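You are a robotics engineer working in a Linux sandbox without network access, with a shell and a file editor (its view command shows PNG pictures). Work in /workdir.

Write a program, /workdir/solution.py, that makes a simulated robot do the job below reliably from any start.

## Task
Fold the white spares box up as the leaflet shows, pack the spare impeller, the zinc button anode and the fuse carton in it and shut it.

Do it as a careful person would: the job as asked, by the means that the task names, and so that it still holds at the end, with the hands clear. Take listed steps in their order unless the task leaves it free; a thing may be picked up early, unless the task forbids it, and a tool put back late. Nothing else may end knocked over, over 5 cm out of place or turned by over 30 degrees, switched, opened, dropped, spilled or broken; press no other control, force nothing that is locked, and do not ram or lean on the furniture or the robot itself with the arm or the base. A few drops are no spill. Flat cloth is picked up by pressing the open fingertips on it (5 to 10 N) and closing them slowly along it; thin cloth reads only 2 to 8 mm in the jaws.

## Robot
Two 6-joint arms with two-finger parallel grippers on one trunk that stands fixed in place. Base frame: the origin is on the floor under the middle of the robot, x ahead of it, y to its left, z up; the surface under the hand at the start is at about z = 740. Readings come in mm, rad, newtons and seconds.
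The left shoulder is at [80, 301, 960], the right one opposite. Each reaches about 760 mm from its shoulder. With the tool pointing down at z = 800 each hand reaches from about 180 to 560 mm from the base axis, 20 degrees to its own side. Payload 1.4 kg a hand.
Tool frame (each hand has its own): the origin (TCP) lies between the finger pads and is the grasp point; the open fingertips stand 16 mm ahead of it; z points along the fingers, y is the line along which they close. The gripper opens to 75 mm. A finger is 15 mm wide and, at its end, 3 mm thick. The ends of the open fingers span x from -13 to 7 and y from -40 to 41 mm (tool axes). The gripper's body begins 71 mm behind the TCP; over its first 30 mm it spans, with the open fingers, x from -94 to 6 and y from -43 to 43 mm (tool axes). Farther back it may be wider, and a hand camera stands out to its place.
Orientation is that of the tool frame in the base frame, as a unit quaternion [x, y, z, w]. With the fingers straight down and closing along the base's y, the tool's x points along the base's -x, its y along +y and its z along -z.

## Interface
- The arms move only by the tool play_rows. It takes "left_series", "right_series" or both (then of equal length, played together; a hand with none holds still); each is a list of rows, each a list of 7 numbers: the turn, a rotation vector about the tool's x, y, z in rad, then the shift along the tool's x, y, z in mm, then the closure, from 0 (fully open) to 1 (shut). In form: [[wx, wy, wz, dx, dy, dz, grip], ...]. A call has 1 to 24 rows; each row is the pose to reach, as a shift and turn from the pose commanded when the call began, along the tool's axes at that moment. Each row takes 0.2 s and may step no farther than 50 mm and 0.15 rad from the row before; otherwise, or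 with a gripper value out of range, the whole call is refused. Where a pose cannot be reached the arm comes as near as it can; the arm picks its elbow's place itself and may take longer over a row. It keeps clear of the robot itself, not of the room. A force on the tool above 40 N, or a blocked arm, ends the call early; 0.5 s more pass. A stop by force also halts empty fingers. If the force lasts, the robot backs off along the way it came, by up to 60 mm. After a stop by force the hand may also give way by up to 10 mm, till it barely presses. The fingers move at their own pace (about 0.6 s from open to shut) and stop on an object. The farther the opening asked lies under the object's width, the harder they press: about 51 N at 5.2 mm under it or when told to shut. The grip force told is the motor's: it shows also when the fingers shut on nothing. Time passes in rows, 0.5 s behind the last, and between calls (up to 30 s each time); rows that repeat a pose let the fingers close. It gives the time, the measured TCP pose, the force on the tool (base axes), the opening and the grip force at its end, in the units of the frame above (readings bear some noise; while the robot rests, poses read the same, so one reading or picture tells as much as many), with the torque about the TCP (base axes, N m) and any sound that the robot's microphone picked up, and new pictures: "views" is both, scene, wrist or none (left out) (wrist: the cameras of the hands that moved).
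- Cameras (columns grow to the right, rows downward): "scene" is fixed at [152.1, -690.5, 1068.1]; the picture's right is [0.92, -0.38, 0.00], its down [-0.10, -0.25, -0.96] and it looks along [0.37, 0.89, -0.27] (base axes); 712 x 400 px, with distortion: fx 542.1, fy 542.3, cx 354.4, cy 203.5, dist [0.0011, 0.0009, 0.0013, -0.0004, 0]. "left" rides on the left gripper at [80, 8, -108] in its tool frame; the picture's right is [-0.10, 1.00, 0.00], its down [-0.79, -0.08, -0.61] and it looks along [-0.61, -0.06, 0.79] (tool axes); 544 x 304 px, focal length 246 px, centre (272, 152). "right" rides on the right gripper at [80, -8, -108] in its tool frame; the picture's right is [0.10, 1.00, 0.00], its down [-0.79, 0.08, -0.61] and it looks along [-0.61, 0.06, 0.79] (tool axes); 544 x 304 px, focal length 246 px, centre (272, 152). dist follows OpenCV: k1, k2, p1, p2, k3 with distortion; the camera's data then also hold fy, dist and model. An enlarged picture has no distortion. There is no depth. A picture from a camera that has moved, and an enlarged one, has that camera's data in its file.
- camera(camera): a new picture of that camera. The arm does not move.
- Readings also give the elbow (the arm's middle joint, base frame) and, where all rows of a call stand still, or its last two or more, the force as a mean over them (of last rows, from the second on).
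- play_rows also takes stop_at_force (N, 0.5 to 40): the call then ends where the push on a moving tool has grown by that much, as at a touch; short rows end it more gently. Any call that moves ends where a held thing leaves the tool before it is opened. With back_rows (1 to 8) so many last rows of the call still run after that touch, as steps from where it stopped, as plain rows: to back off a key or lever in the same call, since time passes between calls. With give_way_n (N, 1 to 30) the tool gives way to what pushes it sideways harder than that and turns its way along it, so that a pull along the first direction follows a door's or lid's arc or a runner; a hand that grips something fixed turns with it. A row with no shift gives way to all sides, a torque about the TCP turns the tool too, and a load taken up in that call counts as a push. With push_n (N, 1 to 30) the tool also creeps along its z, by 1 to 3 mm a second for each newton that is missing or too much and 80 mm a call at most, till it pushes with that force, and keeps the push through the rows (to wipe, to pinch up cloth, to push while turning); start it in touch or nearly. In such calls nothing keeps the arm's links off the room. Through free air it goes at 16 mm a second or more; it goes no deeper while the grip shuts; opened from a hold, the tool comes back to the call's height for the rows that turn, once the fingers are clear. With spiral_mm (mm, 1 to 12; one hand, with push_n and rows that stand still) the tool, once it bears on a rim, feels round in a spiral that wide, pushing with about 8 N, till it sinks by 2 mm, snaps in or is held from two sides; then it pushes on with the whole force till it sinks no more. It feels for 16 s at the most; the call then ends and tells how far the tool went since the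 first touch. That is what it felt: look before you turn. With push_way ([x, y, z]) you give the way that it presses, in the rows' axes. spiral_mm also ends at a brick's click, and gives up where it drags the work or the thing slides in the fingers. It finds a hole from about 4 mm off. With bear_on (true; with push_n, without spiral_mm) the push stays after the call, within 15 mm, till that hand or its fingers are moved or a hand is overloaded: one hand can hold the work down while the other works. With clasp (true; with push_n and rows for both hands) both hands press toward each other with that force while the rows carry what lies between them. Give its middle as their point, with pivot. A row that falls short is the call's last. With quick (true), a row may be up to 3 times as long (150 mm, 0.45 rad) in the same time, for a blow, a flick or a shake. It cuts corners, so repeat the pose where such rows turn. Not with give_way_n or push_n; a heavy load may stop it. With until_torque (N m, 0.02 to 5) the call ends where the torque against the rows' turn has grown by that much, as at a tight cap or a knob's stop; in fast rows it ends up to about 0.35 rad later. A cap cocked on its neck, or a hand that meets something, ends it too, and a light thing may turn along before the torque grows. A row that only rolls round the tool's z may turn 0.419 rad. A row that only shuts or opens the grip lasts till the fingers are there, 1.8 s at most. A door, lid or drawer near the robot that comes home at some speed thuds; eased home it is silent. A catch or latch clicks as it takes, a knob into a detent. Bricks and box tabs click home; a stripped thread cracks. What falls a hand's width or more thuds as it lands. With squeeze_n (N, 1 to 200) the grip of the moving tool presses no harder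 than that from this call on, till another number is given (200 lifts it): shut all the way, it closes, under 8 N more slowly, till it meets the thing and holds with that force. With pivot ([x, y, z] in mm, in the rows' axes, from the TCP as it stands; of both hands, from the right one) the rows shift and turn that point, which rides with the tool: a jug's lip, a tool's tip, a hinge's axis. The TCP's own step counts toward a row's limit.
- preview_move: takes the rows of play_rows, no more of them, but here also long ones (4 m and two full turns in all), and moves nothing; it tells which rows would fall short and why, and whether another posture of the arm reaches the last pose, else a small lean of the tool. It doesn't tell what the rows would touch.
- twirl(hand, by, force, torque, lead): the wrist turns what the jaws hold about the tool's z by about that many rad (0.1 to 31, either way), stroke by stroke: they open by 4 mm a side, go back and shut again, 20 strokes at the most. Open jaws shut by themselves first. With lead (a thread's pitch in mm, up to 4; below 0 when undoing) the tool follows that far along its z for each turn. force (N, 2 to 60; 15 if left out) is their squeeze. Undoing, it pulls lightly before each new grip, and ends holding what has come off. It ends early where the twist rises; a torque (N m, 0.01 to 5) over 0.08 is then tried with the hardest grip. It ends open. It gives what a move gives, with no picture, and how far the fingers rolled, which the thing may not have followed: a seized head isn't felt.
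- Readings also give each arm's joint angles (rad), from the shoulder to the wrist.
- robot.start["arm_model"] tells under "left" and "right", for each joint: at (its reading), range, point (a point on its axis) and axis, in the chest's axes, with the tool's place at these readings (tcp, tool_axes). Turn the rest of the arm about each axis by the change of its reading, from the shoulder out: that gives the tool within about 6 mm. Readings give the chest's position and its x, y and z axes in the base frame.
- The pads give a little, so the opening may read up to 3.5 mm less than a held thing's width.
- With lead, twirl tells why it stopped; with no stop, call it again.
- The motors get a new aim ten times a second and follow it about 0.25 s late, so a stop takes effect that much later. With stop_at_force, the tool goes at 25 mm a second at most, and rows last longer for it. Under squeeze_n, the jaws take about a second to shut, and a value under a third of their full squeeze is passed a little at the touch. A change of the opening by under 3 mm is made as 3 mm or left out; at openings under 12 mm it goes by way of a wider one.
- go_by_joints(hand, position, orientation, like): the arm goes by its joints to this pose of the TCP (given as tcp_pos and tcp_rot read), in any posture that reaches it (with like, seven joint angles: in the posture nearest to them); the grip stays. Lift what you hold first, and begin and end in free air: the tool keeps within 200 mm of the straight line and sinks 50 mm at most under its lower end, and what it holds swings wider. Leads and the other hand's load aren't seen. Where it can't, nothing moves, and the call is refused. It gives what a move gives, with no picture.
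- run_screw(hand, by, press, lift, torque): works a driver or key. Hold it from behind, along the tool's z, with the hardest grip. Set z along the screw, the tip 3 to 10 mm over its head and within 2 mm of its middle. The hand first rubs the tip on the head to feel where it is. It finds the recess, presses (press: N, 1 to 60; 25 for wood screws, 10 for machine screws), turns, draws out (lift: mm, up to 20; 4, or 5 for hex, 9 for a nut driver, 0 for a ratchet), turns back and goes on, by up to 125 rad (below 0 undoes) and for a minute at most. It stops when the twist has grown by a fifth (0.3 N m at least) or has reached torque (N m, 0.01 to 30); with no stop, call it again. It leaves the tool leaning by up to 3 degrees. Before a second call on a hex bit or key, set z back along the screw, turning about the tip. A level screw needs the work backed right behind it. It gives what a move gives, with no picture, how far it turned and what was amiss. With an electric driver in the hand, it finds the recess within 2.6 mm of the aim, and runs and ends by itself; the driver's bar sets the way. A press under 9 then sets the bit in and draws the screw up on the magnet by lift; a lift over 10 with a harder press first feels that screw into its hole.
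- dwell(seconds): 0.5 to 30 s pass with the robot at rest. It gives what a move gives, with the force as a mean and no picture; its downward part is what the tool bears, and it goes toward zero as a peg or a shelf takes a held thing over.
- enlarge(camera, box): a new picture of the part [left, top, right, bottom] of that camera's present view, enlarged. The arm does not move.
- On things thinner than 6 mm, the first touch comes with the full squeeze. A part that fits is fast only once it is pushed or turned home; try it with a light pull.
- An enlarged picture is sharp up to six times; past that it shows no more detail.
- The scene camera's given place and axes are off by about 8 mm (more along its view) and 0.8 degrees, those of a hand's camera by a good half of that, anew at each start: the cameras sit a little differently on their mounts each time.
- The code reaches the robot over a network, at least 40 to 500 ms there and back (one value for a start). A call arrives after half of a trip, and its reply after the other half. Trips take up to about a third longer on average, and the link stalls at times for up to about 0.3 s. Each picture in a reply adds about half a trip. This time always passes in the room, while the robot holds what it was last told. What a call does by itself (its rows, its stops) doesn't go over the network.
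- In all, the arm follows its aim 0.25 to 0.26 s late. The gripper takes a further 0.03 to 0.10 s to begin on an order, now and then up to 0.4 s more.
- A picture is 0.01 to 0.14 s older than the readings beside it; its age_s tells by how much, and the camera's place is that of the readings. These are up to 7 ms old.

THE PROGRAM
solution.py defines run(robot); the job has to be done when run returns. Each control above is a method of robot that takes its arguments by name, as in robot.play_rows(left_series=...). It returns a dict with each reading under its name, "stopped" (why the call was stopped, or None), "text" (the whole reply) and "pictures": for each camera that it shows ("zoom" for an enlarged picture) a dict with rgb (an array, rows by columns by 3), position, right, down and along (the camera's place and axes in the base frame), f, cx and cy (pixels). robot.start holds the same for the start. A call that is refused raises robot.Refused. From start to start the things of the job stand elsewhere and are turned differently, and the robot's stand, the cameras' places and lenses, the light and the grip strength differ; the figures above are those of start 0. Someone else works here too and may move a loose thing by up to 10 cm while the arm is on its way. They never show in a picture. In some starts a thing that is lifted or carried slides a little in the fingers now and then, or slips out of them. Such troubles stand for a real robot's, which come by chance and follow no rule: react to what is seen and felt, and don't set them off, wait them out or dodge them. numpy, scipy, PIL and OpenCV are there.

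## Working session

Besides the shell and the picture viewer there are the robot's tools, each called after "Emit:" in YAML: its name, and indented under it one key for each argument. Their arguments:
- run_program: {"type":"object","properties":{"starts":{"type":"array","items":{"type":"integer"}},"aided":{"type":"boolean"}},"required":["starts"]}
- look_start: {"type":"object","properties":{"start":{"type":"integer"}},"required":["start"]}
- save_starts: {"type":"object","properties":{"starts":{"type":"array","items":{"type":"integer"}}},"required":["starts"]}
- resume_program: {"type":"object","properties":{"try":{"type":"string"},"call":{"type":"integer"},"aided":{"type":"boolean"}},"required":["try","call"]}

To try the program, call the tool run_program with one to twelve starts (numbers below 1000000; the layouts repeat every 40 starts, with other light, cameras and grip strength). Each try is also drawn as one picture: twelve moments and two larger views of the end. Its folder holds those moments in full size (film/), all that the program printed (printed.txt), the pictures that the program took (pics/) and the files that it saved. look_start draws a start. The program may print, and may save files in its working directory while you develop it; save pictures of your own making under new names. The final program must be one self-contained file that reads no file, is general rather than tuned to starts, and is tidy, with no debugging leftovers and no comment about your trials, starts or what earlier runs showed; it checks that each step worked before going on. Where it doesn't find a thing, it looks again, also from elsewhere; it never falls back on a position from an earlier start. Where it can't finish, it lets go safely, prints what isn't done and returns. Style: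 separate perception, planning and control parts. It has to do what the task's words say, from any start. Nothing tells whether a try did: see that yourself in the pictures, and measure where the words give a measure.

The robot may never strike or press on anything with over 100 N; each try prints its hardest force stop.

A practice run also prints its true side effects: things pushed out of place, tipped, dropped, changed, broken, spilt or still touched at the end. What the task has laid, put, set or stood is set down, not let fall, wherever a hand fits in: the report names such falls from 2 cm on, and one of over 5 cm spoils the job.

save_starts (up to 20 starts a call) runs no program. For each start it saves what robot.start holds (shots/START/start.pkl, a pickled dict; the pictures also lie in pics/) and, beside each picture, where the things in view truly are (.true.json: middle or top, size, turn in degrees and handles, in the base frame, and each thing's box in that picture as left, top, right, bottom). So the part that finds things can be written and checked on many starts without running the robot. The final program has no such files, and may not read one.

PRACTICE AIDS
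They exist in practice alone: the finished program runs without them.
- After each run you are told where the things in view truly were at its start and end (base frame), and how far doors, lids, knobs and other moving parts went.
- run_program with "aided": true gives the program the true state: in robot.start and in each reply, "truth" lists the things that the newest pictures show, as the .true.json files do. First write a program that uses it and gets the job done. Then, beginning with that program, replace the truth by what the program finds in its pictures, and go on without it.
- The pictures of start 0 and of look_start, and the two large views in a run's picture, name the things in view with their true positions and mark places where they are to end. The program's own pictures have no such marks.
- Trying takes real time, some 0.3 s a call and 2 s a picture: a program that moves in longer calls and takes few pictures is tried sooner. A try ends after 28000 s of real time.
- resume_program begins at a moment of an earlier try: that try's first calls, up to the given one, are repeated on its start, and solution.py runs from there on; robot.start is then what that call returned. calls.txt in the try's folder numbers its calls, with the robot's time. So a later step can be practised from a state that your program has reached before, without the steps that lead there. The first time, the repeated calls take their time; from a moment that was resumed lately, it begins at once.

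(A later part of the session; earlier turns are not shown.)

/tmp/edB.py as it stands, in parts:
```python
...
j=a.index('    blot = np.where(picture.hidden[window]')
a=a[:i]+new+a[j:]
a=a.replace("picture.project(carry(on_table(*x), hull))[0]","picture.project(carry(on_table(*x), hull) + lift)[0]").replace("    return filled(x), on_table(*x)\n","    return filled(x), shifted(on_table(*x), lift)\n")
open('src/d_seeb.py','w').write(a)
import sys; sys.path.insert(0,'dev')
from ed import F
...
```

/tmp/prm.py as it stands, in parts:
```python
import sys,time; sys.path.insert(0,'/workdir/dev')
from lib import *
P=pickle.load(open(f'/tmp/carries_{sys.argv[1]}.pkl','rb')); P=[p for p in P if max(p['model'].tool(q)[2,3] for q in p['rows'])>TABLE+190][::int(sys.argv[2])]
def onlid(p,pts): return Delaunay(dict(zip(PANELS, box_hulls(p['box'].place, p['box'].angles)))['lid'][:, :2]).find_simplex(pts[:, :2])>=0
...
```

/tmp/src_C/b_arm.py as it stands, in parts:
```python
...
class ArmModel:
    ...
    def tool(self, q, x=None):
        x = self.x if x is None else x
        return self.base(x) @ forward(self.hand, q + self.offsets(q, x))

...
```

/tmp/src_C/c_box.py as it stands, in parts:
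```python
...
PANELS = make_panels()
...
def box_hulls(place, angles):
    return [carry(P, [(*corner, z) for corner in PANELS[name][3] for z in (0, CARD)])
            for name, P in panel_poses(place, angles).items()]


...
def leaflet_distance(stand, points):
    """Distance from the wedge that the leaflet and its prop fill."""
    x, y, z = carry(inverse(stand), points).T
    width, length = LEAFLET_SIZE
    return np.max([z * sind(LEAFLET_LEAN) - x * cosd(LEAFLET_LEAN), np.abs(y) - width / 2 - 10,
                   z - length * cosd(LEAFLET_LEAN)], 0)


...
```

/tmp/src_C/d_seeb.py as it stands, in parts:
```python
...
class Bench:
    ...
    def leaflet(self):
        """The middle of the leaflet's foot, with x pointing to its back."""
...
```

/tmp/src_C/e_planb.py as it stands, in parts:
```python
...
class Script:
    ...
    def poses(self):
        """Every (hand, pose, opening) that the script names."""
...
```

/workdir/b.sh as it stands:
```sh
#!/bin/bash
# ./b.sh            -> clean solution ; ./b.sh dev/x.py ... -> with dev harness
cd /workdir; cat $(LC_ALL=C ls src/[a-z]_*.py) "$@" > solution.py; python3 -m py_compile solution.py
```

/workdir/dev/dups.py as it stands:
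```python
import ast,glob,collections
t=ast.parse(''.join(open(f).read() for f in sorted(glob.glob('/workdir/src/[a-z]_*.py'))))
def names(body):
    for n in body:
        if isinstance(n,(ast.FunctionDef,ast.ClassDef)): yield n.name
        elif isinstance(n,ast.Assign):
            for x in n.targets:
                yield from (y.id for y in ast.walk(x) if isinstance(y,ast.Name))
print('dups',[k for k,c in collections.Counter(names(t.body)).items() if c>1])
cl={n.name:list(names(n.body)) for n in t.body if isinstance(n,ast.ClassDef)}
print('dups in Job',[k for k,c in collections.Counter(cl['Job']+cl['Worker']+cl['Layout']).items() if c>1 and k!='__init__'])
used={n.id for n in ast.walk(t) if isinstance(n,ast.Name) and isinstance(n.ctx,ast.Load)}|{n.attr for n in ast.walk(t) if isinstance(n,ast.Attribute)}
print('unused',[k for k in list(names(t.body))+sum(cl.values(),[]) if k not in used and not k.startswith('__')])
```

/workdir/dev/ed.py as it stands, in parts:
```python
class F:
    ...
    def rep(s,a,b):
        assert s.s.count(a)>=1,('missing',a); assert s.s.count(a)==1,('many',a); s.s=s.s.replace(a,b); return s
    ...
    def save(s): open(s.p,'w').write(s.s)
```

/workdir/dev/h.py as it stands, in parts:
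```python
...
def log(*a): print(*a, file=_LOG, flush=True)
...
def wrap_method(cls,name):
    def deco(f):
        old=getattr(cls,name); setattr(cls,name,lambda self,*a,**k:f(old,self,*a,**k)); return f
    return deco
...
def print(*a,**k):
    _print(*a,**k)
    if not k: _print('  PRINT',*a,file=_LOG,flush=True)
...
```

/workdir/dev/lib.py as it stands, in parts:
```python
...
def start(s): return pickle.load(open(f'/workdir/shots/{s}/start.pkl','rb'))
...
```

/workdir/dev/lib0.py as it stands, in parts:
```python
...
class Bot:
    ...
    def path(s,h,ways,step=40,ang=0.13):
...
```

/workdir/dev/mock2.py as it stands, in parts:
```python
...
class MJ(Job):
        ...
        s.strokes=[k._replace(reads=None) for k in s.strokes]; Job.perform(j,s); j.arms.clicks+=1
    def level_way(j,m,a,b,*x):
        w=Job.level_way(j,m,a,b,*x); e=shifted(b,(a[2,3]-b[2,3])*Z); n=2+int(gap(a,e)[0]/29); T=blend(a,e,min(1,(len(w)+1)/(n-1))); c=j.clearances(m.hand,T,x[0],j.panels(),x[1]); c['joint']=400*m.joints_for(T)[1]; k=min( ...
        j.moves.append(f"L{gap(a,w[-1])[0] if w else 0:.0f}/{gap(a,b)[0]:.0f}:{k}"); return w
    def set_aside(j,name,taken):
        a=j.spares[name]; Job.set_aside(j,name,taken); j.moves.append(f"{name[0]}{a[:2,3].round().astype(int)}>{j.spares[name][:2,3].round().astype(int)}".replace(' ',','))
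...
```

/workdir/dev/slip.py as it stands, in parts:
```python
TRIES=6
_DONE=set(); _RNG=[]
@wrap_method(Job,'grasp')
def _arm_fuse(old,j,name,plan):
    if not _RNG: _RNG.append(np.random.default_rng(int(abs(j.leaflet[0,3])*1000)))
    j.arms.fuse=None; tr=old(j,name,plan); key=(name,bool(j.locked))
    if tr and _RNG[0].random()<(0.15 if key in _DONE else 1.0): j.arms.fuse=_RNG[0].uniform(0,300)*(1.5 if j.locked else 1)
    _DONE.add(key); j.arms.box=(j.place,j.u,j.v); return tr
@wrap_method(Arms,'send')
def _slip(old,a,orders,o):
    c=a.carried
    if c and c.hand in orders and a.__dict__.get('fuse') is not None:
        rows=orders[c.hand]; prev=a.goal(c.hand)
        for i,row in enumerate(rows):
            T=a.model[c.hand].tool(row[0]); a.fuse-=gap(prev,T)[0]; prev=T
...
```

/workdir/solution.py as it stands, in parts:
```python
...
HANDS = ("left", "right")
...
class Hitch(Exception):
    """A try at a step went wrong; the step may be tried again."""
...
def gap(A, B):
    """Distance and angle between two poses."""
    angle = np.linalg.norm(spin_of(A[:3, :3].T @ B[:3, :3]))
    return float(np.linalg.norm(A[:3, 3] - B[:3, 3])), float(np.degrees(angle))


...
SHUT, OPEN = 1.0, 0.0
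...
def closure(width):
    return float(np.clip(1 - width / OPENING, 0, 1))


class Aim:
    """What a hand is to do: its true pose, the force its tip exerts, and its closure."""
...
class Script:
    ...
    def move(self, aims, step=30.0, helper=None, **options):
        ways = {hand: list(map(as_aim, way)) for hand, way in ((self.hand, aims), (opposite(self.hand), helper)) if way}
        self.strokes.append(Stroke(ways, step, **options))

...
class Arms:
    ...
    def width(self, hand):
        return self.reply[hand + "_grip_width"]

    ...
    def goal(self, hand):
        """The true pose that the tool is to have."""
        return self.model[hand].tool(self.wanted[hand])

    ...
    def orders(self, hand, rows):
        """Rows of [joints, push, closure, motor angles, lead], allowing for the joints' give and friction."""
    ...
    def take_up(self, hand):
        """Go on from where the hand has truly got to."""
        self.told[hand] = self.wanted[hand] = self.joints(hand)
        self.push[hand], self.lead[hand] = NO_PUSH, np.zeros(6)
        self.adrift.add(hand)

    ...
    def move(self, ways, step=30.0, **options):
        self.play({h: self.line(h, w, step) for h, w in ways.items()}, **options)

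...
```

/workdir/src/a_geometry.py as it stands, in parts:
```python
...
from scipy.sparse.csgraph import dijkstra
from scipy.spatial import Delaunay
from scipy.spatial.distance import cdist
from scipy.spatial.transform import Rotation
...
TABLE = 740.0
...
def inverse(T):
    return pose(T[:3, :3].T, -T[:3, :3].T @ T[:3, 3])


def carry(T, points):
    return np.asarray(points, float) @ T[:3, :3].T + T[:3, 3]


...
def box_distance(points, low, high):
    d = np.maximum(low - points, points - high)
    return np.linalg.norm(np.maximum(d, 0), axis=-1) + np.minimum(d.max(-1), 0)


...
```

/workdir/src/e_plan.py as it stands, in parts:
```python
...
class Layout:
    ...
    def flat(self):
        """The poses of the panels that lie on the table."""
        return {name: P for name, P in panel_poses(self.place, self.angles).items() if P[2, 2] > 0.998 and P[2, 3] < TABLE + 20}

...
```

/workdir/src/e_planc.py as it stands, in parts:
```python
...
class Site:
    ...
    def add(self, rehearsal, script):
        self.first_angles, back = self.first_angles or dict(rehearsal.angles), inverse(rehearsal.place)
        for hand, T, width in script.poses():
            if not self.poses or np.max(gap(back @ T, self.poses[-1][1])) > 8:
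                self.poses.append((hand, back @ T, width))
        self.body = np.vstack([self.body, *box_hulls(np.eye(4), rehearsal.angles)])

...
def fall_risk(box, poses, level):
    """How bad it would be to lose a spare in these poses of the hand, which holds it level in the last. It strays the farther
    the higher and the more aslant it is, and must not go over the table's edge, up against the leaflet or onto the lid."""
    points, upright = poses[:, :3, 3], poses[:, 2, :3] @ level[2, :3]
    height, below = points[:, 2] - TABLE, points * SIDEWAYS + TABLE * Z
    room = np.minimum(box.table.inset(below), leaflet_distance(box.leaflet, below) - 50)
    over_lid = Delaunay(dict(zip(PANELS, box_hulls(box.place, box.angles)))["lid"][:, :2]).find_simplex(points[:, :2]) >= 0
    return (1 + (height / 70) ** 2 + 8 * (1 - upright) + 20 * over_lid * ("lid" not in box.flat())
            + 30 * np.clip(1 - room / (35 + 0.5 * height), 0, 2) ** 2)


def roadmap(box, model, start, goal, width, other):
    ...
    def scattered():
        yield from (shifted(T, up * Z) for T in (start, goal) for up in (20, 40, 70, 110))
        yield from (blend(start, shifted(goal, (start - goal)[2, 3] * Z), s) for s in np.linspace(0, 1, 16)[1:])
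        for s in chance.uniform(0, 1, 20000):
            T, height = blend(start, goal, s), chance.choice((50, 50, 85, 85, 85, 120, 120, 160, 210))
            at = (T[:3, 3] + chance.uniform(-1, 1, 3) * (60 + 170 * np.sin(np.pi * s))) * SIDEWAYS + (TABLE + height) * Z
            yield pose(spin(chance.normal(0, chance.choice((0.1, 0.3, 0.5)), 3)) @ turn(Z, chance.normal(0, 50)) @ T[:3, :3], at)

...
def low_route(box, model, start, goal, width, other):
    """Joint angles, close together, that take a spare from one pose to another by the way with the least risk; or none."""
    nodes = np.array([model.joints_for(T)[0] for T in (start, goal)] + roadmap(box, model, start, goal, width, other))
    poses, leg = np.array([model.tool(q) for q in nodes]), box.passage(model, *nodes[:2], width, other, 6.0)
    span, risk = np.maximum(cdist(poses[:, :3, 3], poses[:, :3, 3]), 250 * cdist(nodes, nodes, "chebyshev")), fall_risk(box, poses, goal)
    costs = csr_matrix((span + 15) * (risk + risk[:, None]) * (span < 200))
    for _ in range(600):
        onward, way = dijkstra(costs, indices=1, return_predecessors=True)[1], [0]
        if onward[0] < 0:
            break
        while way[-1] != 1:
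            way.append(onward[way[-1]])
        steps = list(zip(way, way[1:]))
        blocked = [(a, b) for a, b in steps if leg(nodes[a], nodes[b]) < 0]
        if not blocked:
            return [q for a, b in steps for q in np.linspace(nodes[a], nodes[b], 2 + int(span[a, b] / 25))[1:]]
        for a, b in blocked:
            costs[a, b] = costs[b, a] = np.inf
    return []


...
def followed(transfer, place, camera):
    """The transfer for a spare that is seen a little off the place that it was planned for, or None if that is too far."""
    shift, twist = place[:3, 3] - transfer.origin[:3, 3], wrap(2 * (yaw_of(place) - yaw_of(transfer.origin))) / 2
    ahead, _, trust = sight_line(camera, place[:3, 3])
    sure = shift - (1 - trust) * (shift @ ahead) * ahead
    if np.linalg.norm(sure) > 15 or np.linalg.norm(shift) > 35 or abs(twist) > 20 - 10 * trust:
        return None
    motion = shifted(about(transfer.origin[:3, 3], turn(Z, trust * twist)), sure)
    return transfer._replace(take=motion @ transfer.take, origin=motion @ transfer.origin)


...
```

```bash
cd /workdir && python3 - <<'EOF'
import glob,re
for d in sorted(glob.glob('runs/111_*')+glob.glob('runs/106_*')):
    L=open(d+'/log.txt').read().split('\n'); ok=any('ALL DONE' in l for l in L)
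    for i,l in enumerate(L):
        m=re.search(r'INJECTED (\w+) at \[(.*?)\] uvz \[(.*?)\]',l)
        if m:
            u,v,z=map(float,m.group(3).split())
            if z>90:
                nxt=next((x for x in L[i+1:] if 'spares' in x and m.group(1) in x or 'STAGE' in x or 'FAILED' in x),'')
                print(d[5:],ok,m.group(1),m.group(2),f'u{u:.0f} v{v:.0f} z{z:.0f}','|',L[i+1][:110].strip(),'|',nxt[:70].strip())
EOF
```

```text
106_start452 False impeller 509.4 248.4 u110 v116 z177 | look 447 l1 (416,121,-173.5) mis 0.73 d0.7  [2s] err(0.4,-0.0,-0.2) | spares 449 l impeller(488,258,0.0) err[0.6 1.3]
106_start452 False anode 453.7 172.3 u46 v47 z116 | look 489 l1 (415,128,-171.7) mis 0.76 d0.8  [2s] err(-0.2,0.3,-0.1) | PRINT FAILED pack the anode 646 Trouble('the anode is not to be foun
106_start453 True impeller 437.5 200.2 u-5 v123 z93 | look 508 l1 (445,82,-179.5) mis 0.88 d0.8  [2s] err(-0.4,-2.4,0.5) | spares 510 l impeller(443,230,0.0) err[0.7 0.8] anode(632,384,0.0) e
106_start453 True anode 539.7 203.2 u97 v124 z102 | look 572 l1 (443,78,-179.7) mis 0.81 d0.8  [2s] err(1.4,1.8,0.3) | spares 574 l anode(542,229,0.0) err[0.2 0.2]
106_start457 True carton  420.4 -199.6 u29 v75 z152 | look 550 l1 (400,-121,-5.7) mis 1.00 d0.8  [3s] err(0.4,-0.6,0.6) | spares 554 r carton(431,-244,138.0) err[-0.5 -0.2]
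106_start471 True impeller 356.8 319.7 u-30 v223 z116 | look 483 l1 (414,101,-173.2) mis 0.89 d0.8  [2s] err(1.1,-0.3,-0.3) | spares 485 l impeller(352,348,0.0) err[1.3 3.6]
106_start471 True carton  518.2 -209.4 u67 v-320 z147 | look 582 l2 (415,101,-173.2) mis 0.61 d0.6  [5s] err(-0.1,-1.0,-0.2) | spares 584 r carton(476,-229,172.5) err[1.7 0.1]
106_start471 True carton  508.6 -213.5 u56 v-324 z114 | look 607 l2 (416,103,-173.1) mis 0.75 d0.7  [5s] err(-1.9,-2.4,-0.0) | spares 609 r carton(476,-227,174.0) err[1.7 0.1]
106_start472 True anode 476.3 234.9 u76 v103 z120 | look 496 l1 (413,123,-173.1) mis 1.07 d0.8  [3s] err(1.8,1.2,0.1) | spares 498 l anode(478,274,0.0) err[-1.8  3.2]
106_start472 True carton  471.6 -193.2 u20 v-320 z129 | look 539 l1 (414,124,-173.4) mis 0.90 d0.8  [2s] err(1.1,-0.1,-0.2) | spares 541 r carton(436,-214,166.5) err[-2.1 -1.8]
106_start472 True carton  476.8 -197.  u26 v-326 z102 | look 562 l1 (417,124,-173.4) mis 1.14 d0.8  [3s] err(-2.1,-0.0,-0.2) | spares 564 r carton(437,-216,166.5) err[-1.1 -1.3]
106_start474 False impeller 409.2 231.9 u23 v125 z99 | look 501 l1 (401,103,-173.6) mis 0.90 d0.9  [2s] err(1.9,0.5,0.1) | spares 503 l impeller(416,257,0.0) err[1.  2.1]
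106_start478 True carton  513.2 -210.2 u67 v-316 z176 | look 541 l1 (415,101,-173.6) mis 0.83 d1.0  [2s] err(1.5,1.0,0.2) | spares 543 r carton(486,-229,168.0) err[1.1 0.8]
111_start481 False carton  492.5 -175.7 u52 v-309 z247 | look 544 l1 (402,125,-172.9) mis 0.87 d0.8  [2s] err(0.4,-2.3,-0.2) | spares 546 r carton(484,-165,135.0) err[ 0.2 -2. ]
111_start483 True anode 517.  -47.5 u109 v-84 z160 | look 497 l1 (400,-118,-5.9) mis 0.71 d0.8  [2s] err(-0.1,-0.4,0.1) | spares 501 r anode(556,-14,0.0) err[1.5 3.3]
111_start483 True carton 422.  -48.9 u40 v94 z98 | look 578 l1 (374,39,5.6) mis 0.77 d0.9  [2s] err(-0.2,-0.4,-0.2) | spares 581 r carton(438,-81,0.8) err[0.7 1.1]
111_start488 True impeller 571.9 178.6 u105 v-315 z176 | look 481 l1 (400,-105,-12.9) mis 1.00 d0.8  [2s] err(0.7,-3.0,0.1) | spares 483 l impeller(542,206,0.0) err[ 9.  -2.4]
111_start488 True impeller 624.5  40.9 u187 v-192 z298 | look 502 l1 (387,-105,-11.2) mis 1.02 d0.8  [2s] err(0.7,-2.9,0.1) | spares 505 r impeller(526,-19,0.0) err[11.5 10.3]
111_start488 True anode 557.3 310.  u220 v-271 z198 | look 597 l2 (368,18,6.0) mis 0.88 d0.5  [5s] err(-1.0,0.4,-0.2) | spares 599 l anode(512,327,0.0) err[ 2.8 -0.7]
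111_start489 True impeller 520.3 178.9 u84 v-310 z136 | look 438 l1 (402,-121,-6.5) mis 0.99 d0.8  [2s] err(0.5,-2.0,0.1) | spares 442 l impeller(443,224,0.0) err[ 4.2 -2.8]
111_start491 True impeller 521.8 378.8 u156 v257 z111 | look 433 l1 (401,106,-172.9) mis 0.93 d0.8  [2s] err(0.6,-3.0,0.0) w-:85/89 | spares 435 l impeller(506,500,0.0) err[3.2 3. ]
111_start491 True carton  540.3 -197.1 u100 v-316 z240 | look 518 l1 (401,106,-173.1) mis 1.00 d0.8  [2s] err(0.1,-2.7,-0.1) | spares 520 r carton(576,-178,132.8) err[-3.   3.1]
111_start494 True carton  550.3 -142.8 u119 v-300 z259 | look 600 l1 (398,140,-174.0) mis 1.01 d0.8  [2s] err(1.1,2.8,-0.5) | spares 602 r carton(548,-162,168.8) err[ 0.2 -2.2]
111_start495 False impeller 235.4  53.1 u-184 v-156 z175 | look 420 l1 (400,-122,-6.6) mis 0.89 d0.8  [2s] err(-0.3,-1.0,0.2) | spares 424 l impeller(305,108,0.0) err[-0.8 -0.4]
111_start495 False anode 628.9 126.2 u198 v-272 z243 | look 476 l1 (400,-122,-6.7) mis 0.97 d0.8  [2s] err(-1.0,-0.7,0.1) | spares 480 l anode(488,128,0.0) err[ 4.2 -3.3]
111_start501 True impeller 597.3 217.9 u150 v-301 z106 | look 515 l1 (444,-79,-0.6) mis 0.83 d0.9  [2s] err(0.2,0.4,0.0) lid:13/8 | spares 520 l impeller(556,235,0.0) err[ 3.2 -2.2]
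111_start501 True impeller 626.7 195.8 u180 v-276 z156 | look 540 l1 (442,-80,-0.4) mis 0.86 d0.8  [2s] err(-1.6,-0.6,0.3) lid:12/8 | spares 543 l impeller(600,218,0.0) err[-0.3  0.1]
111_start501 True carton  514.4 -179.  u71 v100 z98 | look 637 l1 (442,-80,-0.6) mis 0.82 d0.8  [2s] err(-1.6,-0.9,0.1) b:23/27 lid:13/8 | spares 643 r carton(538,-218,-10.5) err[0.8 0.3]
111_start506 True anode 429.6 232.  u40 v103 z130 | look 535 l1 (400,123,-173.3) mis 0.83 d0.8  [2s] err(0.9,0.3,0.0) | spares 537 l anode(437,253,0.0) err[ 2.3 -0.1]
111_start506 True carton  514.4 -195.8 u74 v-331 z115 | look 582 l1 (401,123,-173.6) mis 0.78 d0.8  [2s] err(-0.4,0.1,-0.2) | spares 584 r carton(480,-211,0.0) err[2.4 2.9]
```

```bash
cd /workdir && cat > /tmp/e6.py <<'EOF'
import sys; sys.path.insert(0,'/workdir/dev')
from ed import F
F('src/e_planc.py').rep('''    over_lid = Delaunay(dict(zip(PANELS, box_hulls(box.place, box.angles)))["lid"][:, :2]).find_simplex(points[:, :2]) >= 0
    return (1 + (height / 70) ** 2 + 8 * (1 - upright) + 20 * over_lid * ("lid" not in box.flat())
            + 30 * np.clip(1 - room / (35 + 0.5 * height), 0, 2) ** 2)
''','''    lid = dict(zip(PANELS, box_hulls(np.eye(4), box.angles)))["lid"][:, :2]
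    off_lid = np.inf if "lid" in box.flat() else box_distance(carry(inverse(box.place), points)[:, :2], lid.min(0), lid.max(0))
    return (1 + (height / 70) ** 2 + 8 * (1 - upright) + 60 * np.clip(1 - off_lid / 20, 0, 1)
            + 30 * np.clip(1 - room / (35 + 0.5 * height), 0, 2) ** 2)
''').rep('(50, 50, 85, 85, 85, 120, 120, 160, 210)','(50, 50, 85, 85, 85, 120, 120, 120, 160, 160, 210, 260)'
).rep('''    span, risk = np.maximum(cdist(poses[:, :3, 3], poses[:, :3, 3]), 250 * cdist(nodes, nodes, "chebyshev")), fall_risk(box, poses, goal)
    costs = csr_matrix((span + 15) * (risk + risk[:, None]) * (span < 200))
''','''    span = np.maximum(cdist(poses[:, :3, 3], poses[:, :3, 3]), 250 * cdist(nodes, nodes, "chebyshev"))
    i, k = np.nonzero(span < 200)
    risk = sum(fall_risk(box, s * poses[i] + (1 - s) * poses[k], goal) for s in (0.17, 0.5, 0.83))
    costs = csr_matrix(((span[i, k] + 15) * risk, (i, k)))
''').save()
F('src/a_geometry.py').rep('from scipy.spatial import Delaunay\n','').save()
s=open('/tmp/prm.py').read().replace('from lib import *','from lib import *\nfrom scipy.spatial import Delaunay')
open('/tmp/prm.py','w').write(s)
EOF
python3 /tmp/e6.py; ./b.sh; (timeout 300 python3 /tmp/prm.py 0 2 > /tmp/p0.txt 2>&1 &); timeout 300 python3 /tmp/prm.py 20 2 > /tmp/p1.txt 2>&1; sleep 15; cat /tmp/p0.txt /tmp/p1.txt | sed 's/  */ /g'
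```

```text
 0 cP len 616 risk 203 top 271 >120: 455 lid 12 tilt 17 edge 191 leaf 9 | len 832 risk 58 top 210 >120: 394 lid 0 tilt 14 edge 85 leaf 118 12s
 2 cP len 724 risk 158 top 255 >120: 405 lid 112 tilt 18 edge 150 leaf 81 | len 744 risk 54 top 210 >120: 413 lid 0 tilt 17 edge 65 leaf 177 15s
 3 aP len 939 risk 295 top 387 >120: 706 lid 0 tilt 46 edge 160 leaf 25 | len 603 risk 28 top 160 >120: 302 lid 0 tilt 15 edge 224 leaf 101 12s
 5 cP len 645 risk 117 top 260 >120: 414 lid 65 tilt 17 edge 84 leaf 192 | len 590 risk 27 top 160 >120: 315 lid 0 tilt 20 edge 86 leaf 145 15s
 7 cP len 804 risk 185 top 259 >120: 430 lid 23 tilt 17 edge 116 leaf 7 | len 865 risk 99 top 210 >120: 502 lid 0 tilt 31 edge 14 leaf 143 12s
 8 aP len 934 risk 142 top 255 >120: 515 lid 126 tilt 19 edge 105 leaf 179 | len 993 risk 40 top 126 >120: 149 lid 0 tilt 25 edge 45 leaf 180 11s
 9 aP len 1182 risk 351 top 371 >120: 674 lid 0 tilt 45 edge 141 leaf -24 | len 961 risk 43 top 162 >120: 441 lid 0 tilt 18 edge 59 leaf 151 16s
11 cP len 740 risk 143 top 256 >120: 418 lid 65 tilt 18 edge 137 leaf 116 | len 799 risk 27 top 124 >120: 255 lid 0 tilt 10 edge 75 leaf 184 12s
13 cP len 789 risk 102 top 258 >120: 409 lid 38 tilt 19 edge 98 leaf 161 | len 659 risk 28 top 160 >120: 181 lid 0 tilt 19 edge 98 leaf 119 10s
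15 aP len 980 risk 226 top 329 >120: 661 lid 0 tilt 47 edge 88 leaf -8 | len 783 risk 46 top 210 >120: 472 lid 0 tilt 18 edge 89 leaf 139 8s
16 aP len 1381 risk 291 top 463 >120:1114 lid 0 tilt 54 edge 101 leaf 332 | len 1030 risk 21 top 120 >120: 0 lid 0 tilt 20 edge 134 leaf 445 10s
17 iP len 993 risk 291 top 347 >120: 647 lid 0 tilt 47 edge 168 leaf -5 | len 827 risk 20 top 120 >120: 0 lid 0 tilt 16 edge 62 leaf 203 10s
18 cP len 724 risk 166 top 255 >120: 405 lid 112 tilt 18 edge 106 leaf 102 | len 768 risk 23 top 124 >120: 240 lid 0 tilt 8 edge 83 leaf 197 8s
[2670.02 514.16]
20 cP len 759 risk 193 top 255 >120: 414 lid 89 tilt 19 edge 119 leaf 34 | len 855 risk 23 top 120 >120: 0 lid 0 tilt 16 edge 112 leaf 165 8s
21 aP len 1224 risk 171 top 378 >120: 696 lid 0 tilt 47 edge 86 leaf 99 | len 918 risk 25 top 160 >120: 149 lid 0 tilt 17 edge 86 leaf 147 8s
22 aP len 928 risk 145 top 382 >120: 690 lid 0 tilt 46 edge 178 leaf 120 | len 648 risk 17 top 125 >120: 76 lid 0 tilt 28 edge 185 leaf 130 10s
24 cP len 579 risk 85 top 270 >120: 448 lid 24 tilt 18 edge 102 leaf 173 | len 486 risk 20 top 160 >120: 213 lid 0 tilt 23 edge 103 leaf 157 15s
26 cP len 675 risk 141 top 256 >120: 414 lid 90 tilt 18 edge 94 leaf 141 | len 611 risk 46 top 210 >120: 364 lid 0 tilt 23 edge 89 leaf 115 12s
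29 aP len 928 risk 172 top 381 >120: 689 lid 0 tilt 46 edge 84 leaf 54 | len 684 risk 34 top 162 >120: 283 lid 0 tilt 7 edge 82 leaf 106 13s
31 cP len 570 risk 93 top 267 >120: 441 lid 36 tilt 18 edge 105 leaf 274 | len 521 risk 27 top 210 >120: 288 lid 0 tilt 13 edge 106 leaf 240 24s
33 cP len 724 risk 172 top 255 >120: 405 lid 112 tilt 18 edge 160 leaf 77 | len 744 risk 57 top 210 >120: 413 lid 0 tilt 17 edge 59 leaf 196 18s
35 cP len 879 risk 198 top 252 >120: 407 lid 134 tilt 19 edge 142 leaf 62 | len 874 risk 78 top 210 >120: 392 lid 0 tilt 10 edge 44 leaf 115 11s
36 aP len 1163 risk 186 top 375 >120: 682 lid 0 tilt 47 edge 91 leaf 68 | len 824 risk 33 top 160 >120: 331 lid 0 tilt 25 edge 91 leaf 110 8s
37 cP len 880 risk 141 top 251 >120: 477 lid 132 tilt 19 edge 92 leaf 172 | len 859 risk 41 top 160 >120: 207 lid 0 tilt 32 edge 84 leaf 90 9s
39 iP len 766 risk 48 top 266 >120: 399 lid 0 tilt 47 edge 68 leaf 360 | len 402 risk 9 top 120 >120: 0 lid 0 tilt 3 edge 68 leaf 490 11s
[1744.36 410.54]
```

```bash
cd /workdir && cat > /tmp/e7.py <<'EOF'
import sys; sys.path.insert(0,'/workdir/dev')
from ed import F
F('src/e_planc.py').rep('leaflet_distance(box.leaflet, below) - 50)','leaflet_distance(box.leaflet, below) - 25)').rep('+ 30 * np.clip(1 - room / (35 + 0.5 * height), 0, 2) ** 2)','+ 80 * np.clip(1 - room / (35 + 0.5 * height), 0, 2) ** 2)').save()
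s=open('/workdir/dev/mock2.py').read()
a=s.index('    def level_way('); b=s.index('    def set_aside(')
open('/workdir/dev/mock2.py','w').write(s[:a]+s[b:])
open('/workdir/dev/slip.py','w').write('''TRIES=6
_DONE=set(); _RNG=[]
_low_route=low_route
def low_route(j,model,start,goal,width,other):
    if not _RNG: _RNG.append(np.random.default_rng(int(abs(j.leaflet[0,3])*1000)))
    t=time.process_time(); way=_low_route(j,model,start,goal,width,other); name=j.arms.carried.name
    X=np.array([start[:3,3]]+[model.tool(q)[:3,3] for q in way]); length=np.linalg.norm(np.diff(X,axis=0),axis=1).sum()
    log(f"   low_route {name} {len(way)} rows len {length:.0f} top {X[:,2].max()-TABLE:.0f} [{time.process_time()-t:.0f}s]")
    j.arms.fuse=None
    if j.locked and name not in _DONE and (length>450 or _RNG[0].random()<0.3): j.arms.fuse=35+_RNG[0].uniform(0.3,0.95)*length
    if j.locked: _DONE.add(name)
    j.arms.box=(j.place,j.u,j.v); return way
'''+open('/workdir/dev/slip.py').read().split("return tr\n")[1])
EOF
python3 /tmp/e7.py; ./b.sh; python3 dev/dups.py; cat dev/slip.py | tail -18 | head -5; (timeout 200 python3 /tmp/prm.py 0 3 > /tmp/p0.txt 2>&1; timeout 200 python3 dev/mock2.py 7 >> /tmp/p0.txt 2>&1 ) & timeout 200 python3 dev/mock2.py 29 16 | cut -c1-200; wait; cat /tmp/p0.txt | sed 's/  */ /g' | cut -c1-200
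```

```text
dups []
dups in Job []
unused ['run']
29 ok 67s c301 t376,8=22 i[310,,36]>[,400,-440] a[572,-13]>[560,280] c[,,56,-462]>[,,60,-600] {'3:arm': -19, '4:arm': -30, '5:arm': -36, '6:arm': -11, '7:arm': -25, '8:arm': -11, '9:arm': -20, '11:arm
16 ok 60s c277 t386,-0=24 a[309,388]>[180,580] c[,310,-167]>[540,560] {'3:arm': -18, '4:arm': -30, '5:arm': -36, '6:arm': -11, '7:arm': -25, '8:arm': -11, '9:arm': -20, '11:arm': -36, '12:arm': -17}
 0 cP len 616 risk 289 top 271 >120: 455 lid 12 tilt 17 edge 191 leaf 9 | len 832 risk 63 top 210 >120: 394 lid 0 tilt 14 edge 85 leaf 118 10s
 3 iP len 1064 risk 179 top 345 >120: 654 lid 0 tilt 47 edge 146 leaf 85 | len 816 risk 53 top 210 >120: 452 lid 0 tilt 32 edge 146 leaf 113 11s
 5 cP len 645 risk 117 top 260 >120: 414 lid 65 tilt 17 edge 84 leaf 192 | len 608 risk 24 top 160 >120: 243 lid 0 tilt 19 edge 79 leaf 119 10s
 8 iP len 994 risk 282 top 345 >120: 647 lid 0 tilt 47 edge 147 leaf 42 | len 785 risk 61 top 164 >120: 360 lid 0 tilt 29 edge 50 leaf 196 18s
 9 aP len 1182 risk 585 top 371 >120: 674 lid 0 tilt 45 edge 141 leaf -24 | len 1011 risk 62 top 210 >120: 498 lid 0 tilt 25 edge 78 leaf 133 12s
12 cP len 896 risk 153 top 336 >120: 627 lid 0 tilt 47 edge 191 leaf 95 | len 697 risk 26 top 160 >120: 222 lid 0 tilt 27 edge 191 leaf 109 7s
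15 aP len 980 risk 341 top 329 >120: 661 lid 0 tilt 47 edge 88 leaf -8 | len 783 risk 46 top 210 >120: 472 lid 0 tilt 18 edge 89 leaf 139 7s
16 cP len 1122 risk 212 top 341 >120: 624 lid 0 tilt 46 edge 34 leaf 274 | len 914 risk 45 top 210 >120: 303 lid 0 tilt 19 edge 149 leaf 373 8s
18 cP len 724 risk 172 top 255 >120: 405 lid 112 tilt 18 edge 106 leaf 102 | len 768 risk 23 top 124 >120: 240 lid 0 tilt 8 edge 83 leaf 197 8s
[2330.14 402.87]
7 ok 59s c268 t366,58=8 w382,198=5 a[420,381]>[460,440] c[,283,-278]>[,500,-360] {'3:arm': -16, '4:arm': -36, '5:arm': -34, '6:arm': -37, '7:arm': -20, '8:arm': -11, '9:arm': -25, '10:arm': -31, '11:a
Traceback (most recent call last):
  File "/tmp/e7.py", line 19, in <module>
    '''+open('/workdir/dev/slip.py').read().split("return tr\n")[1])
        ~~~~~~~~~~~~~~~~~~~~~~~~~~~~~~~~~~~~~~~~~~~~~~~~~~~~~~~~^^^
IndexError: list index out of range
```

```bash
cd /workdir && cat > dev/slip.py <<'EOF'
TRIES=6
_DONE=set(); _RNG=[]
_low_route=low_route
def low_route(j,model,start,goal,width,other):
    if not _RNG: _RNG.append(np.random.default_rng(int(abs(j.leaflet[0,3])*1000)))
    t=time.process_time(); way=_low_route(j,model,start,goal,width,other); name=j.arms.carried.name
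    X=np.array([start[:3,3]]+[model.tool(q)[:3,3] for q in way]); length=np.linalg.norm(np.diff(X,axis=0),axis=1).sum()
    log(f"   low_route {name} {len(way)} rows len {length:.0f} top {X[:,2].max()-TABLE:.0f} [{time.process_time()-t:.0f}s]")
    j.arms.fuse=None
    if j.locked and name not in _DONE and (length>450 or _RNG[0].random()<0.3): j.arms.fuse=35+_RNG[0].uniform(0.3,0.95)*length
    if j.locked: _DONE.add(name)
    j.arms.box=(j.place,j.u,j.v); return way
@wrap_method(Arms,'send')
def _slip(old,a,orders,o):
    c=a.carried
    if c and c.hand in orders and a.__dict__.get('fuse') is not None:
        rows=orders[c.hand]; prev=a.goal(c.hand)
        for i,row in enumerate(rows):
            T=a.model[c.hand].tool(row[0]); a.fuse-=gap(prev,T)[0]; prev=T
            if a.fuse<0:
                a.fuse=None; g=closure(a.width(c.hand)+7); i=min(max(i-1,0),21)
                old(a,{c.hand:rows[:i]+[(*r[:2],g,*r[3:]) for r in (rows[i:]+rows[-1:]*3)[:3]]},o)
                a.move({c.hand:[Aim(a.goal(c.hand),grip=SHUT)]*4})
                P,u,v=a.box; d=(T-P)[:3,3]
                for h in HANDS: a.take_up(h)
                raise Hitch(f'INJECTED {c.name} at {T[:2,3]} uvz {np.array([d@u,d@v,d[2]])}')
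    return old(a,orders,o)
@wrap_method(Job,'set_down')
def _clear(old,j,T,place):
    j.arms.fuse=None; old(j,T,place)
EOF
rm -rf /tmp/src_D; cp -r src /tmp/src_D; ./b.sh dev/h.py dev/slip.py
```

```text
(no output)
```

Emit:
run_program:
  starts: [536,523,529,535,537,548,547,555,522,541,520,549]
  aided: true

```text
start 536: the program ran to its end; ended at 2132 s after 689 calls; force stops 0; side effects: none; picture: runs/113_start536/film.png
truly, at the start (base frame, mm): white spares box middle [413.0, 152.0, 741.0], turned -32.0 degrees; spare impeller middle [325.0, 523.0, 751.0], turned -25.0 degrees; white spares box inside top [414.0, 153.0, 743.0], turned -32.0 degrees; zinc button anode middle [309.0, 388.0, 750.0], turned -6.0 degrees; fuse carton middle [310.0, -167.0, 750.0], turned -163.0 degrees; white spares box inner wall middle [325.0, 14.0, 741.0], turned to -0.0 degrees (shut 90.0, open 0.0); white spares box wall top middle [341.0, 39.0, 741.0], turned to -0.0 degrees (shut 90.0, open 0.0); white spares box front wall middle [357.0, 64.0, 741.0], turned to -0.0 degrees (shut 90.0, open 0.0); white spares box left front ear middle [254.0, 131.0, 741.0], turned to -0.0 degrees (shut 90.0, open 0.0); white spares box left lid wing middle [428.0, 384.0, 741.0], turned to 0.0 degrees (shut 90.0, open 0.0); white spares box left back ear middle [364.0, 304.0, 741.0], turned to 0.0 degrees (shut 90.0, open 0.0); white spares box right front ear middle [461.0, -1.0, 741.0], turned to -0.0 degrees (shut 90.0, open 0.0); white spares box left side middle [309.0, 218.0, 741.0], turned to 0.0 degrees (shut 90.0, open 0.0); white spares box right side middle [517.0, 85.0, 741.0], turned to 0.0 degrees (shut 90.0, open 0.0); white spares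 box lid middle [521.0, 321.0, 741.0], turned to 0.0 degrees (shut 90.0, open 0.0); white spares box back wall middle [468.0, 239.0, 741.0], turned to -0.0 degrees (shut 90.0, open 0.0)
truly, at the end (base frame, mm): white spares box middle [403.0, -127.0, 741.0], turned -7.0 degrees; white spares box wall top middle [394.0, -200.0, 795.0], turned to 86.5 degrees (shut 90.0, open 0.0); white spares box front wall middle [394.0, -203.0, 768.0], turned to 89.5 degrees (shut 90.0, open 0.0); white spares box lid flap middle [395.0, -191.0, 776.0], turned to 88.4 degrees (shut 90.0, open 0.0); white spares box inner wall middle [395.0, -196.0, 769.0], turned to 92.7 degrees (shut 90.0, open 0.0)
truly, parts that move: white spares box inner wall turns from 90 (shut) to 0 (open) degrees: -0 at the start, -0.1 to 110.9 on the way, 92.7 at the end; white spares box wall top turns from 90 (shut) to 0 (open) degrees: -0 at the start, -0 to 98.2 on the way, 86.5 at the end; white spares box front wall turns from 90 (shut) to 0 (open) degrees: -0 at the start, -0.1 to 90.5 on the way, 89.5 at the end; white spares box left front ear turns from 90 (shut) to 0 (open) degrees: -0 at the start, -31.1 to 145.8 on the way, 89.6 at the end; white spares box left lid wing turns from 90 (shut) to 0 (open) degrees: 0 at the start, 0 to 149.8 on the way, 89.2 at the end; white spares box left back ear turns from 90 (shut) to 0 (open) degrees: 0 at the start, -29.9 to 145.8 on the way, 89.4 at the end; white spares box right front ear turns from 90 (shut) to 0 (open) degrees: -0 at the start, -24.6 to 145.9 on the way, 89.6 at the end; white spares box left side turns from 90 (shut) to 0 (open) degrees: 0 at the start, 0 to 147.3 on the way, 89.3 at the end
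A try failed, as INJECTED impeller at [394.1 -83.8] uvz [ -8.9 -35.8  86. ]
A try failed, as INJECTED anode at [610.6 168.1] uvz [ 175.1 -308.2   49.4]
ALL DONE 687

start 523: the program ran to its end; ended at 1834 s after 614 calls; force stops 0; side effects: none; picture: runs/113_start523/film.png
truly, at the start (base frame, mm): white spares box middle [453.0, 16.0, 741.0], turned 28.0 degrees; spare impeller middle [489.0, 472.0, 751.0], turned -115.0 degrees; white spares box inside top [452.0, 18.0, 743.0], turned 28.0 degrees; zinc button anode middle [648.0, 288.0, 750.0], turned 3.0 degrees; fuse carton middle [576.0, -324.0, 750.0], turned -6.0 degrees; white spares box lid middle [359.0, 194.0, 741.0], turned to 0.0 degrees (shut 90.0, open 0.0); white spares box lid flap middle [316.0, 277.0, 741.0], turned to 0.0 degrees (shut 90.0, open 0.0); white spares box left lid wing middle [258.0, 145.0, 741.0], turned to 0.0 degrees (shut 90.0, open 0.0); white spares box back wall middle [405.0, 108.0, 741.0], turned to -0.0 degrees (shut 90.0, open 0.0); white spares box right lid wing middle [457.0, 250.0, 741.0], turned to 0.0 degrees (shut 90.0, open 0.0); white spares box left back ear middle [296.0, 50.0, 741.0], turned to 0.0 degrees (shut 90.0, open 0.0); white spares box right back ear middle [514.0, 164.0, 741.0], turned to 0.0 degrees (shut 90.0, open 0.0); white spares box left side middle [344.0, -41.0, 741.0], turned to 0.0 degrees (shut 90.0, open 0.0); white spares box right side middle [562.0, 74.0, 741.0], turned to 0.0 degrees (shut 90.0, open 0.0); white spares box front wall middle [501.0, -75.0, 741.0], turned to -0.0 degrees (shut 90.0, open 0.0); white spares box left front ear middle [392.0, -132.0, 741.0], turned to -0.0 degrees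 (shut 90.0, open 0.0)
truly, at the end (base frame, mm): white spares box middle [400.0, -118.0, 741.0], turned -6.0 degrees; white spares box wall top middle [393.0, -191.0, 795.0], turned to 87.4 degrees (shut 90.0, open 0.0); white spares box front wall middle [393.0, -194.0, 768.0], turned to 89.5 degrees (shut 90.0, open 0.0); white spares box inner wall middle [393.0, -187.0, 769.0], turned to 91.8 degrees (shut 90.0, open 0.0); white spares box lid flap middle [394.0, -183.0, 773.0], turned to 87.6 degrees (shut 90.0, open 0.0)
truly, parts that move: white spares box lid turns from 90 (shut) to 0 (open) degrees: 0 at the start, -0.5 to 92.1 on the way, 92.1 at the end; white spares box lid flap turns from 90 (shut) to 0 (open) degrees: 0 at the start, -13.5 to 122.4 on the way, 87.6 at the end; white spares box left lid wing turns from 90 (shut) to 0 (open) degrees: 0 at the start, 0 to 149.4 on the way, 88.9 at the end; white spares box back wall turns from 90 (shut) to 0 (open) degrees: -0 at the start, -0.7 to 90.5 on the way, 87.6 at the end; white spares box right lid wing turns from 90 (shut) to 0 (open) degrees: 0 at the start, 0 to 149.3 on the way, 88.9 at the end; white spares box left back ear turns from 90 (shut) to 0 (open) degrees: 0 at the start, -27.9 to 146.5 on the way, 89.4 at the end; white spares box right back ear turns from 90 (shut) to 0 (open) degrees: 0 at the start, -25.1 to 146.1 on the way, 89.4 at the end; white spares box left side turns from 90 (shut) to 0 (open) degrees: 0 at the start, 0 to 146.7 on the way, 89.4 at the end
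A try failed, as INJECTED impeller at [588.1 242.8] uvz [ 145.5 -379.6   79.9]
A try failed, as INJECTED anode at [567.8  18.3] uvz [ 149.3 -151.6  130.1]
ALL DONE 612

start 529: the program ran to its end; ended at 1554 s after 501 calls; force stops 0; side effects: spares anode was dropped, not set down; zinc button anode was let fall 5 cm into its place; picture: runs/113_start529/film.png
truly, at the start (base frame, mm): white spares box middle [391.0, 144.0, 741.0], turned 19.0 degrees; spare impeller middle [457.0, 510.0, 751.0], turned 47.0 degrees; white spares box inside top [390.0, 146.0, 743.0], turned 19.0 degrees; zinc button anode middle [359.0, 543.0, 750.0], turned -155.0 degrees; fuse carton middle [440.0, -245.0, 750.0], turned 153.0 degrees; white spares box lid middle [324.0, 334.0, 741.0], turned to 0.0 degrees (shut 90.0, open 0.0); white spares box left front ear middle [309.0, 7.0, 741.0], turned to -0.0 degrees (shut 90.0, open 0.0); white spares box left side middle [275.0, 103.0, 741.0], turned to 0.0 degrees (shut 90.0, open 0.0); white spares box lid flap middle [293.0, 422.0, 741.0], turned to 0.0 degrees (shut 90.0, open 0.0); white spares box left lid wing middle [217.0, 300.0, 741.0], turned to 0.0 degrees (shut 90.0, open 0.0); white spares box back wall middle [357.0, 241.0, 741.0], turned to -0.0 degrees (shut 90.0, open 0.0); white spares box right lid wing middle [429.0, 374.0, 741.0], turned to 0.0 degrees (shut 90.0, open 0.0); white spares box front wall middle [425.0, 47.0, 741.0], turned to -0.0 degrees (shut 90.0, open 0.0); white spares box wall top middle [435.0, 18.0, 741.0], turned to -0.0 degrees (shut 90.0, open 0.0); white spares box left back ear middle [241.0, 200.0, 741.0], turned to 0.0 degrees (shut 90.0, open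 0.0); white spares box right back ear middle [473.0, 282.0, 741.0], turned to 0.0 degrees (shut 90.0, open 0.0)
truly, at the end (base frame, mm): white spares box middle [455.0, -136.0, 741.0], turned 2.0 degrees; spare impeller middle [415.0, -157.0, 754.0], turned -96.0 degrees; white spares box inside top [455.0, -134.0, 743.0], turned 2.0 degrees; zinc button anode middle [460.0, -57.0, 755.0], turned 87.0 degrees; fuse carton middle [504.0, -377.0, 750.0], turned 170.0 degrees; white spares box left back ear middle [385.0, -61.0, 768.0], turned to 83.6 degrees (shut 90.0, open 0.0); white spares box left side middle [358.0, -138.0, 768.0], turned to 89.3 degrees (shut 90.0, open 0.0); white spares box back wall middle [452.0, -33.0, 746.0], turned to 10.3 degrees (shut 90.0, open 0.0); white spares box left lid wing middle [358.0, 61.0, 784.0], turned to 89.3 degrees (shut 90.0, open 0.0); white spares box wall top middle [457.0, -209.0, 795.0], turned to 87.0 degrees (shut 90.0, open 0.0); white spares box inner wall middle [457.0, -205.0, 769.0], turned to 92.2 degrees (shut 90.0, open 0.0); white spares box right back ear middle [521.0, -59.0, 768.0], turned to 86.4 degrees (shut 90.0, open 0.0); white spares box front wall middle [457.0, -213.0, 768.0], turned to 89.5 degrees (shut 90.0, open 0.0); white spares box lid middle [450.0, 64.0, 763.0], turned to -0.3 degrees (shut 90.0, open 0.0); white spares box right side middle [552.0, -133.0, 768.0], turned to 89.2 degrees (shut 90.0, open 0.0); white spares box lid flap middle [448.0, 137.0, 798.0], turned to 72.7 degrees (shut 90.0, open 0.0)
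truly, parts that move: white spares box lid turns from 90 (shut) to 0 (open) degrees: 0 at the start, -2.8 to 12.8 on the way, -0.3 at the end; white spares box left front ear turns from 90 (shut) to 0 (open) degrees: -0 at the start, -28.3 to 145.5 on the way, 89.6 at the end; white spares box left side turns from 90 (shut) to 0 (open) degrees: 0 at the start, 0 to 146.6 on the way, 89.3 at the end; white spares box lid flap turns from 90 (shut) to 0 (open) degrees: 0 at the start, -18.5 to 123.1 on the way, 72.7 at the end; white spares box left lid wing turns from 90 (shut) to 0 (open) degrees: 0 at the start, 0 to 149.7 on the way, 89.3 at the end; white spares box back wall turns from 90 (shut) to 0 (open) degrees: -0 at the start, -0.9 to 38.8 on the way, 10.3 at the end; white spares box right lid wing turns from 90 (shut) to 0 (open) degrees: 0 at the start, 0 to 149.8 on the way, 89.5 at the end; white spares box front wall turns from 90 (shut) to 0 (open) degrees: -0 at the start, -0.1 to 90.5 on the way, 89.5 at the end
A try failed, as INJECTED impeller at [358.2 -75. ] uvz [-45.2 -40.5 119.9]
A try failed, as INJECTED anode at [428.7 -80.1] uvz [ 22.7 -42.4  91. ]
FAILED pack the anode 501 Trouble('the anode is out of reach')

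start 535: the program ran to its end; ended at 1974 s after 632 calls; force stops 0; side effects: none; picture: runs/113_start535/film.png
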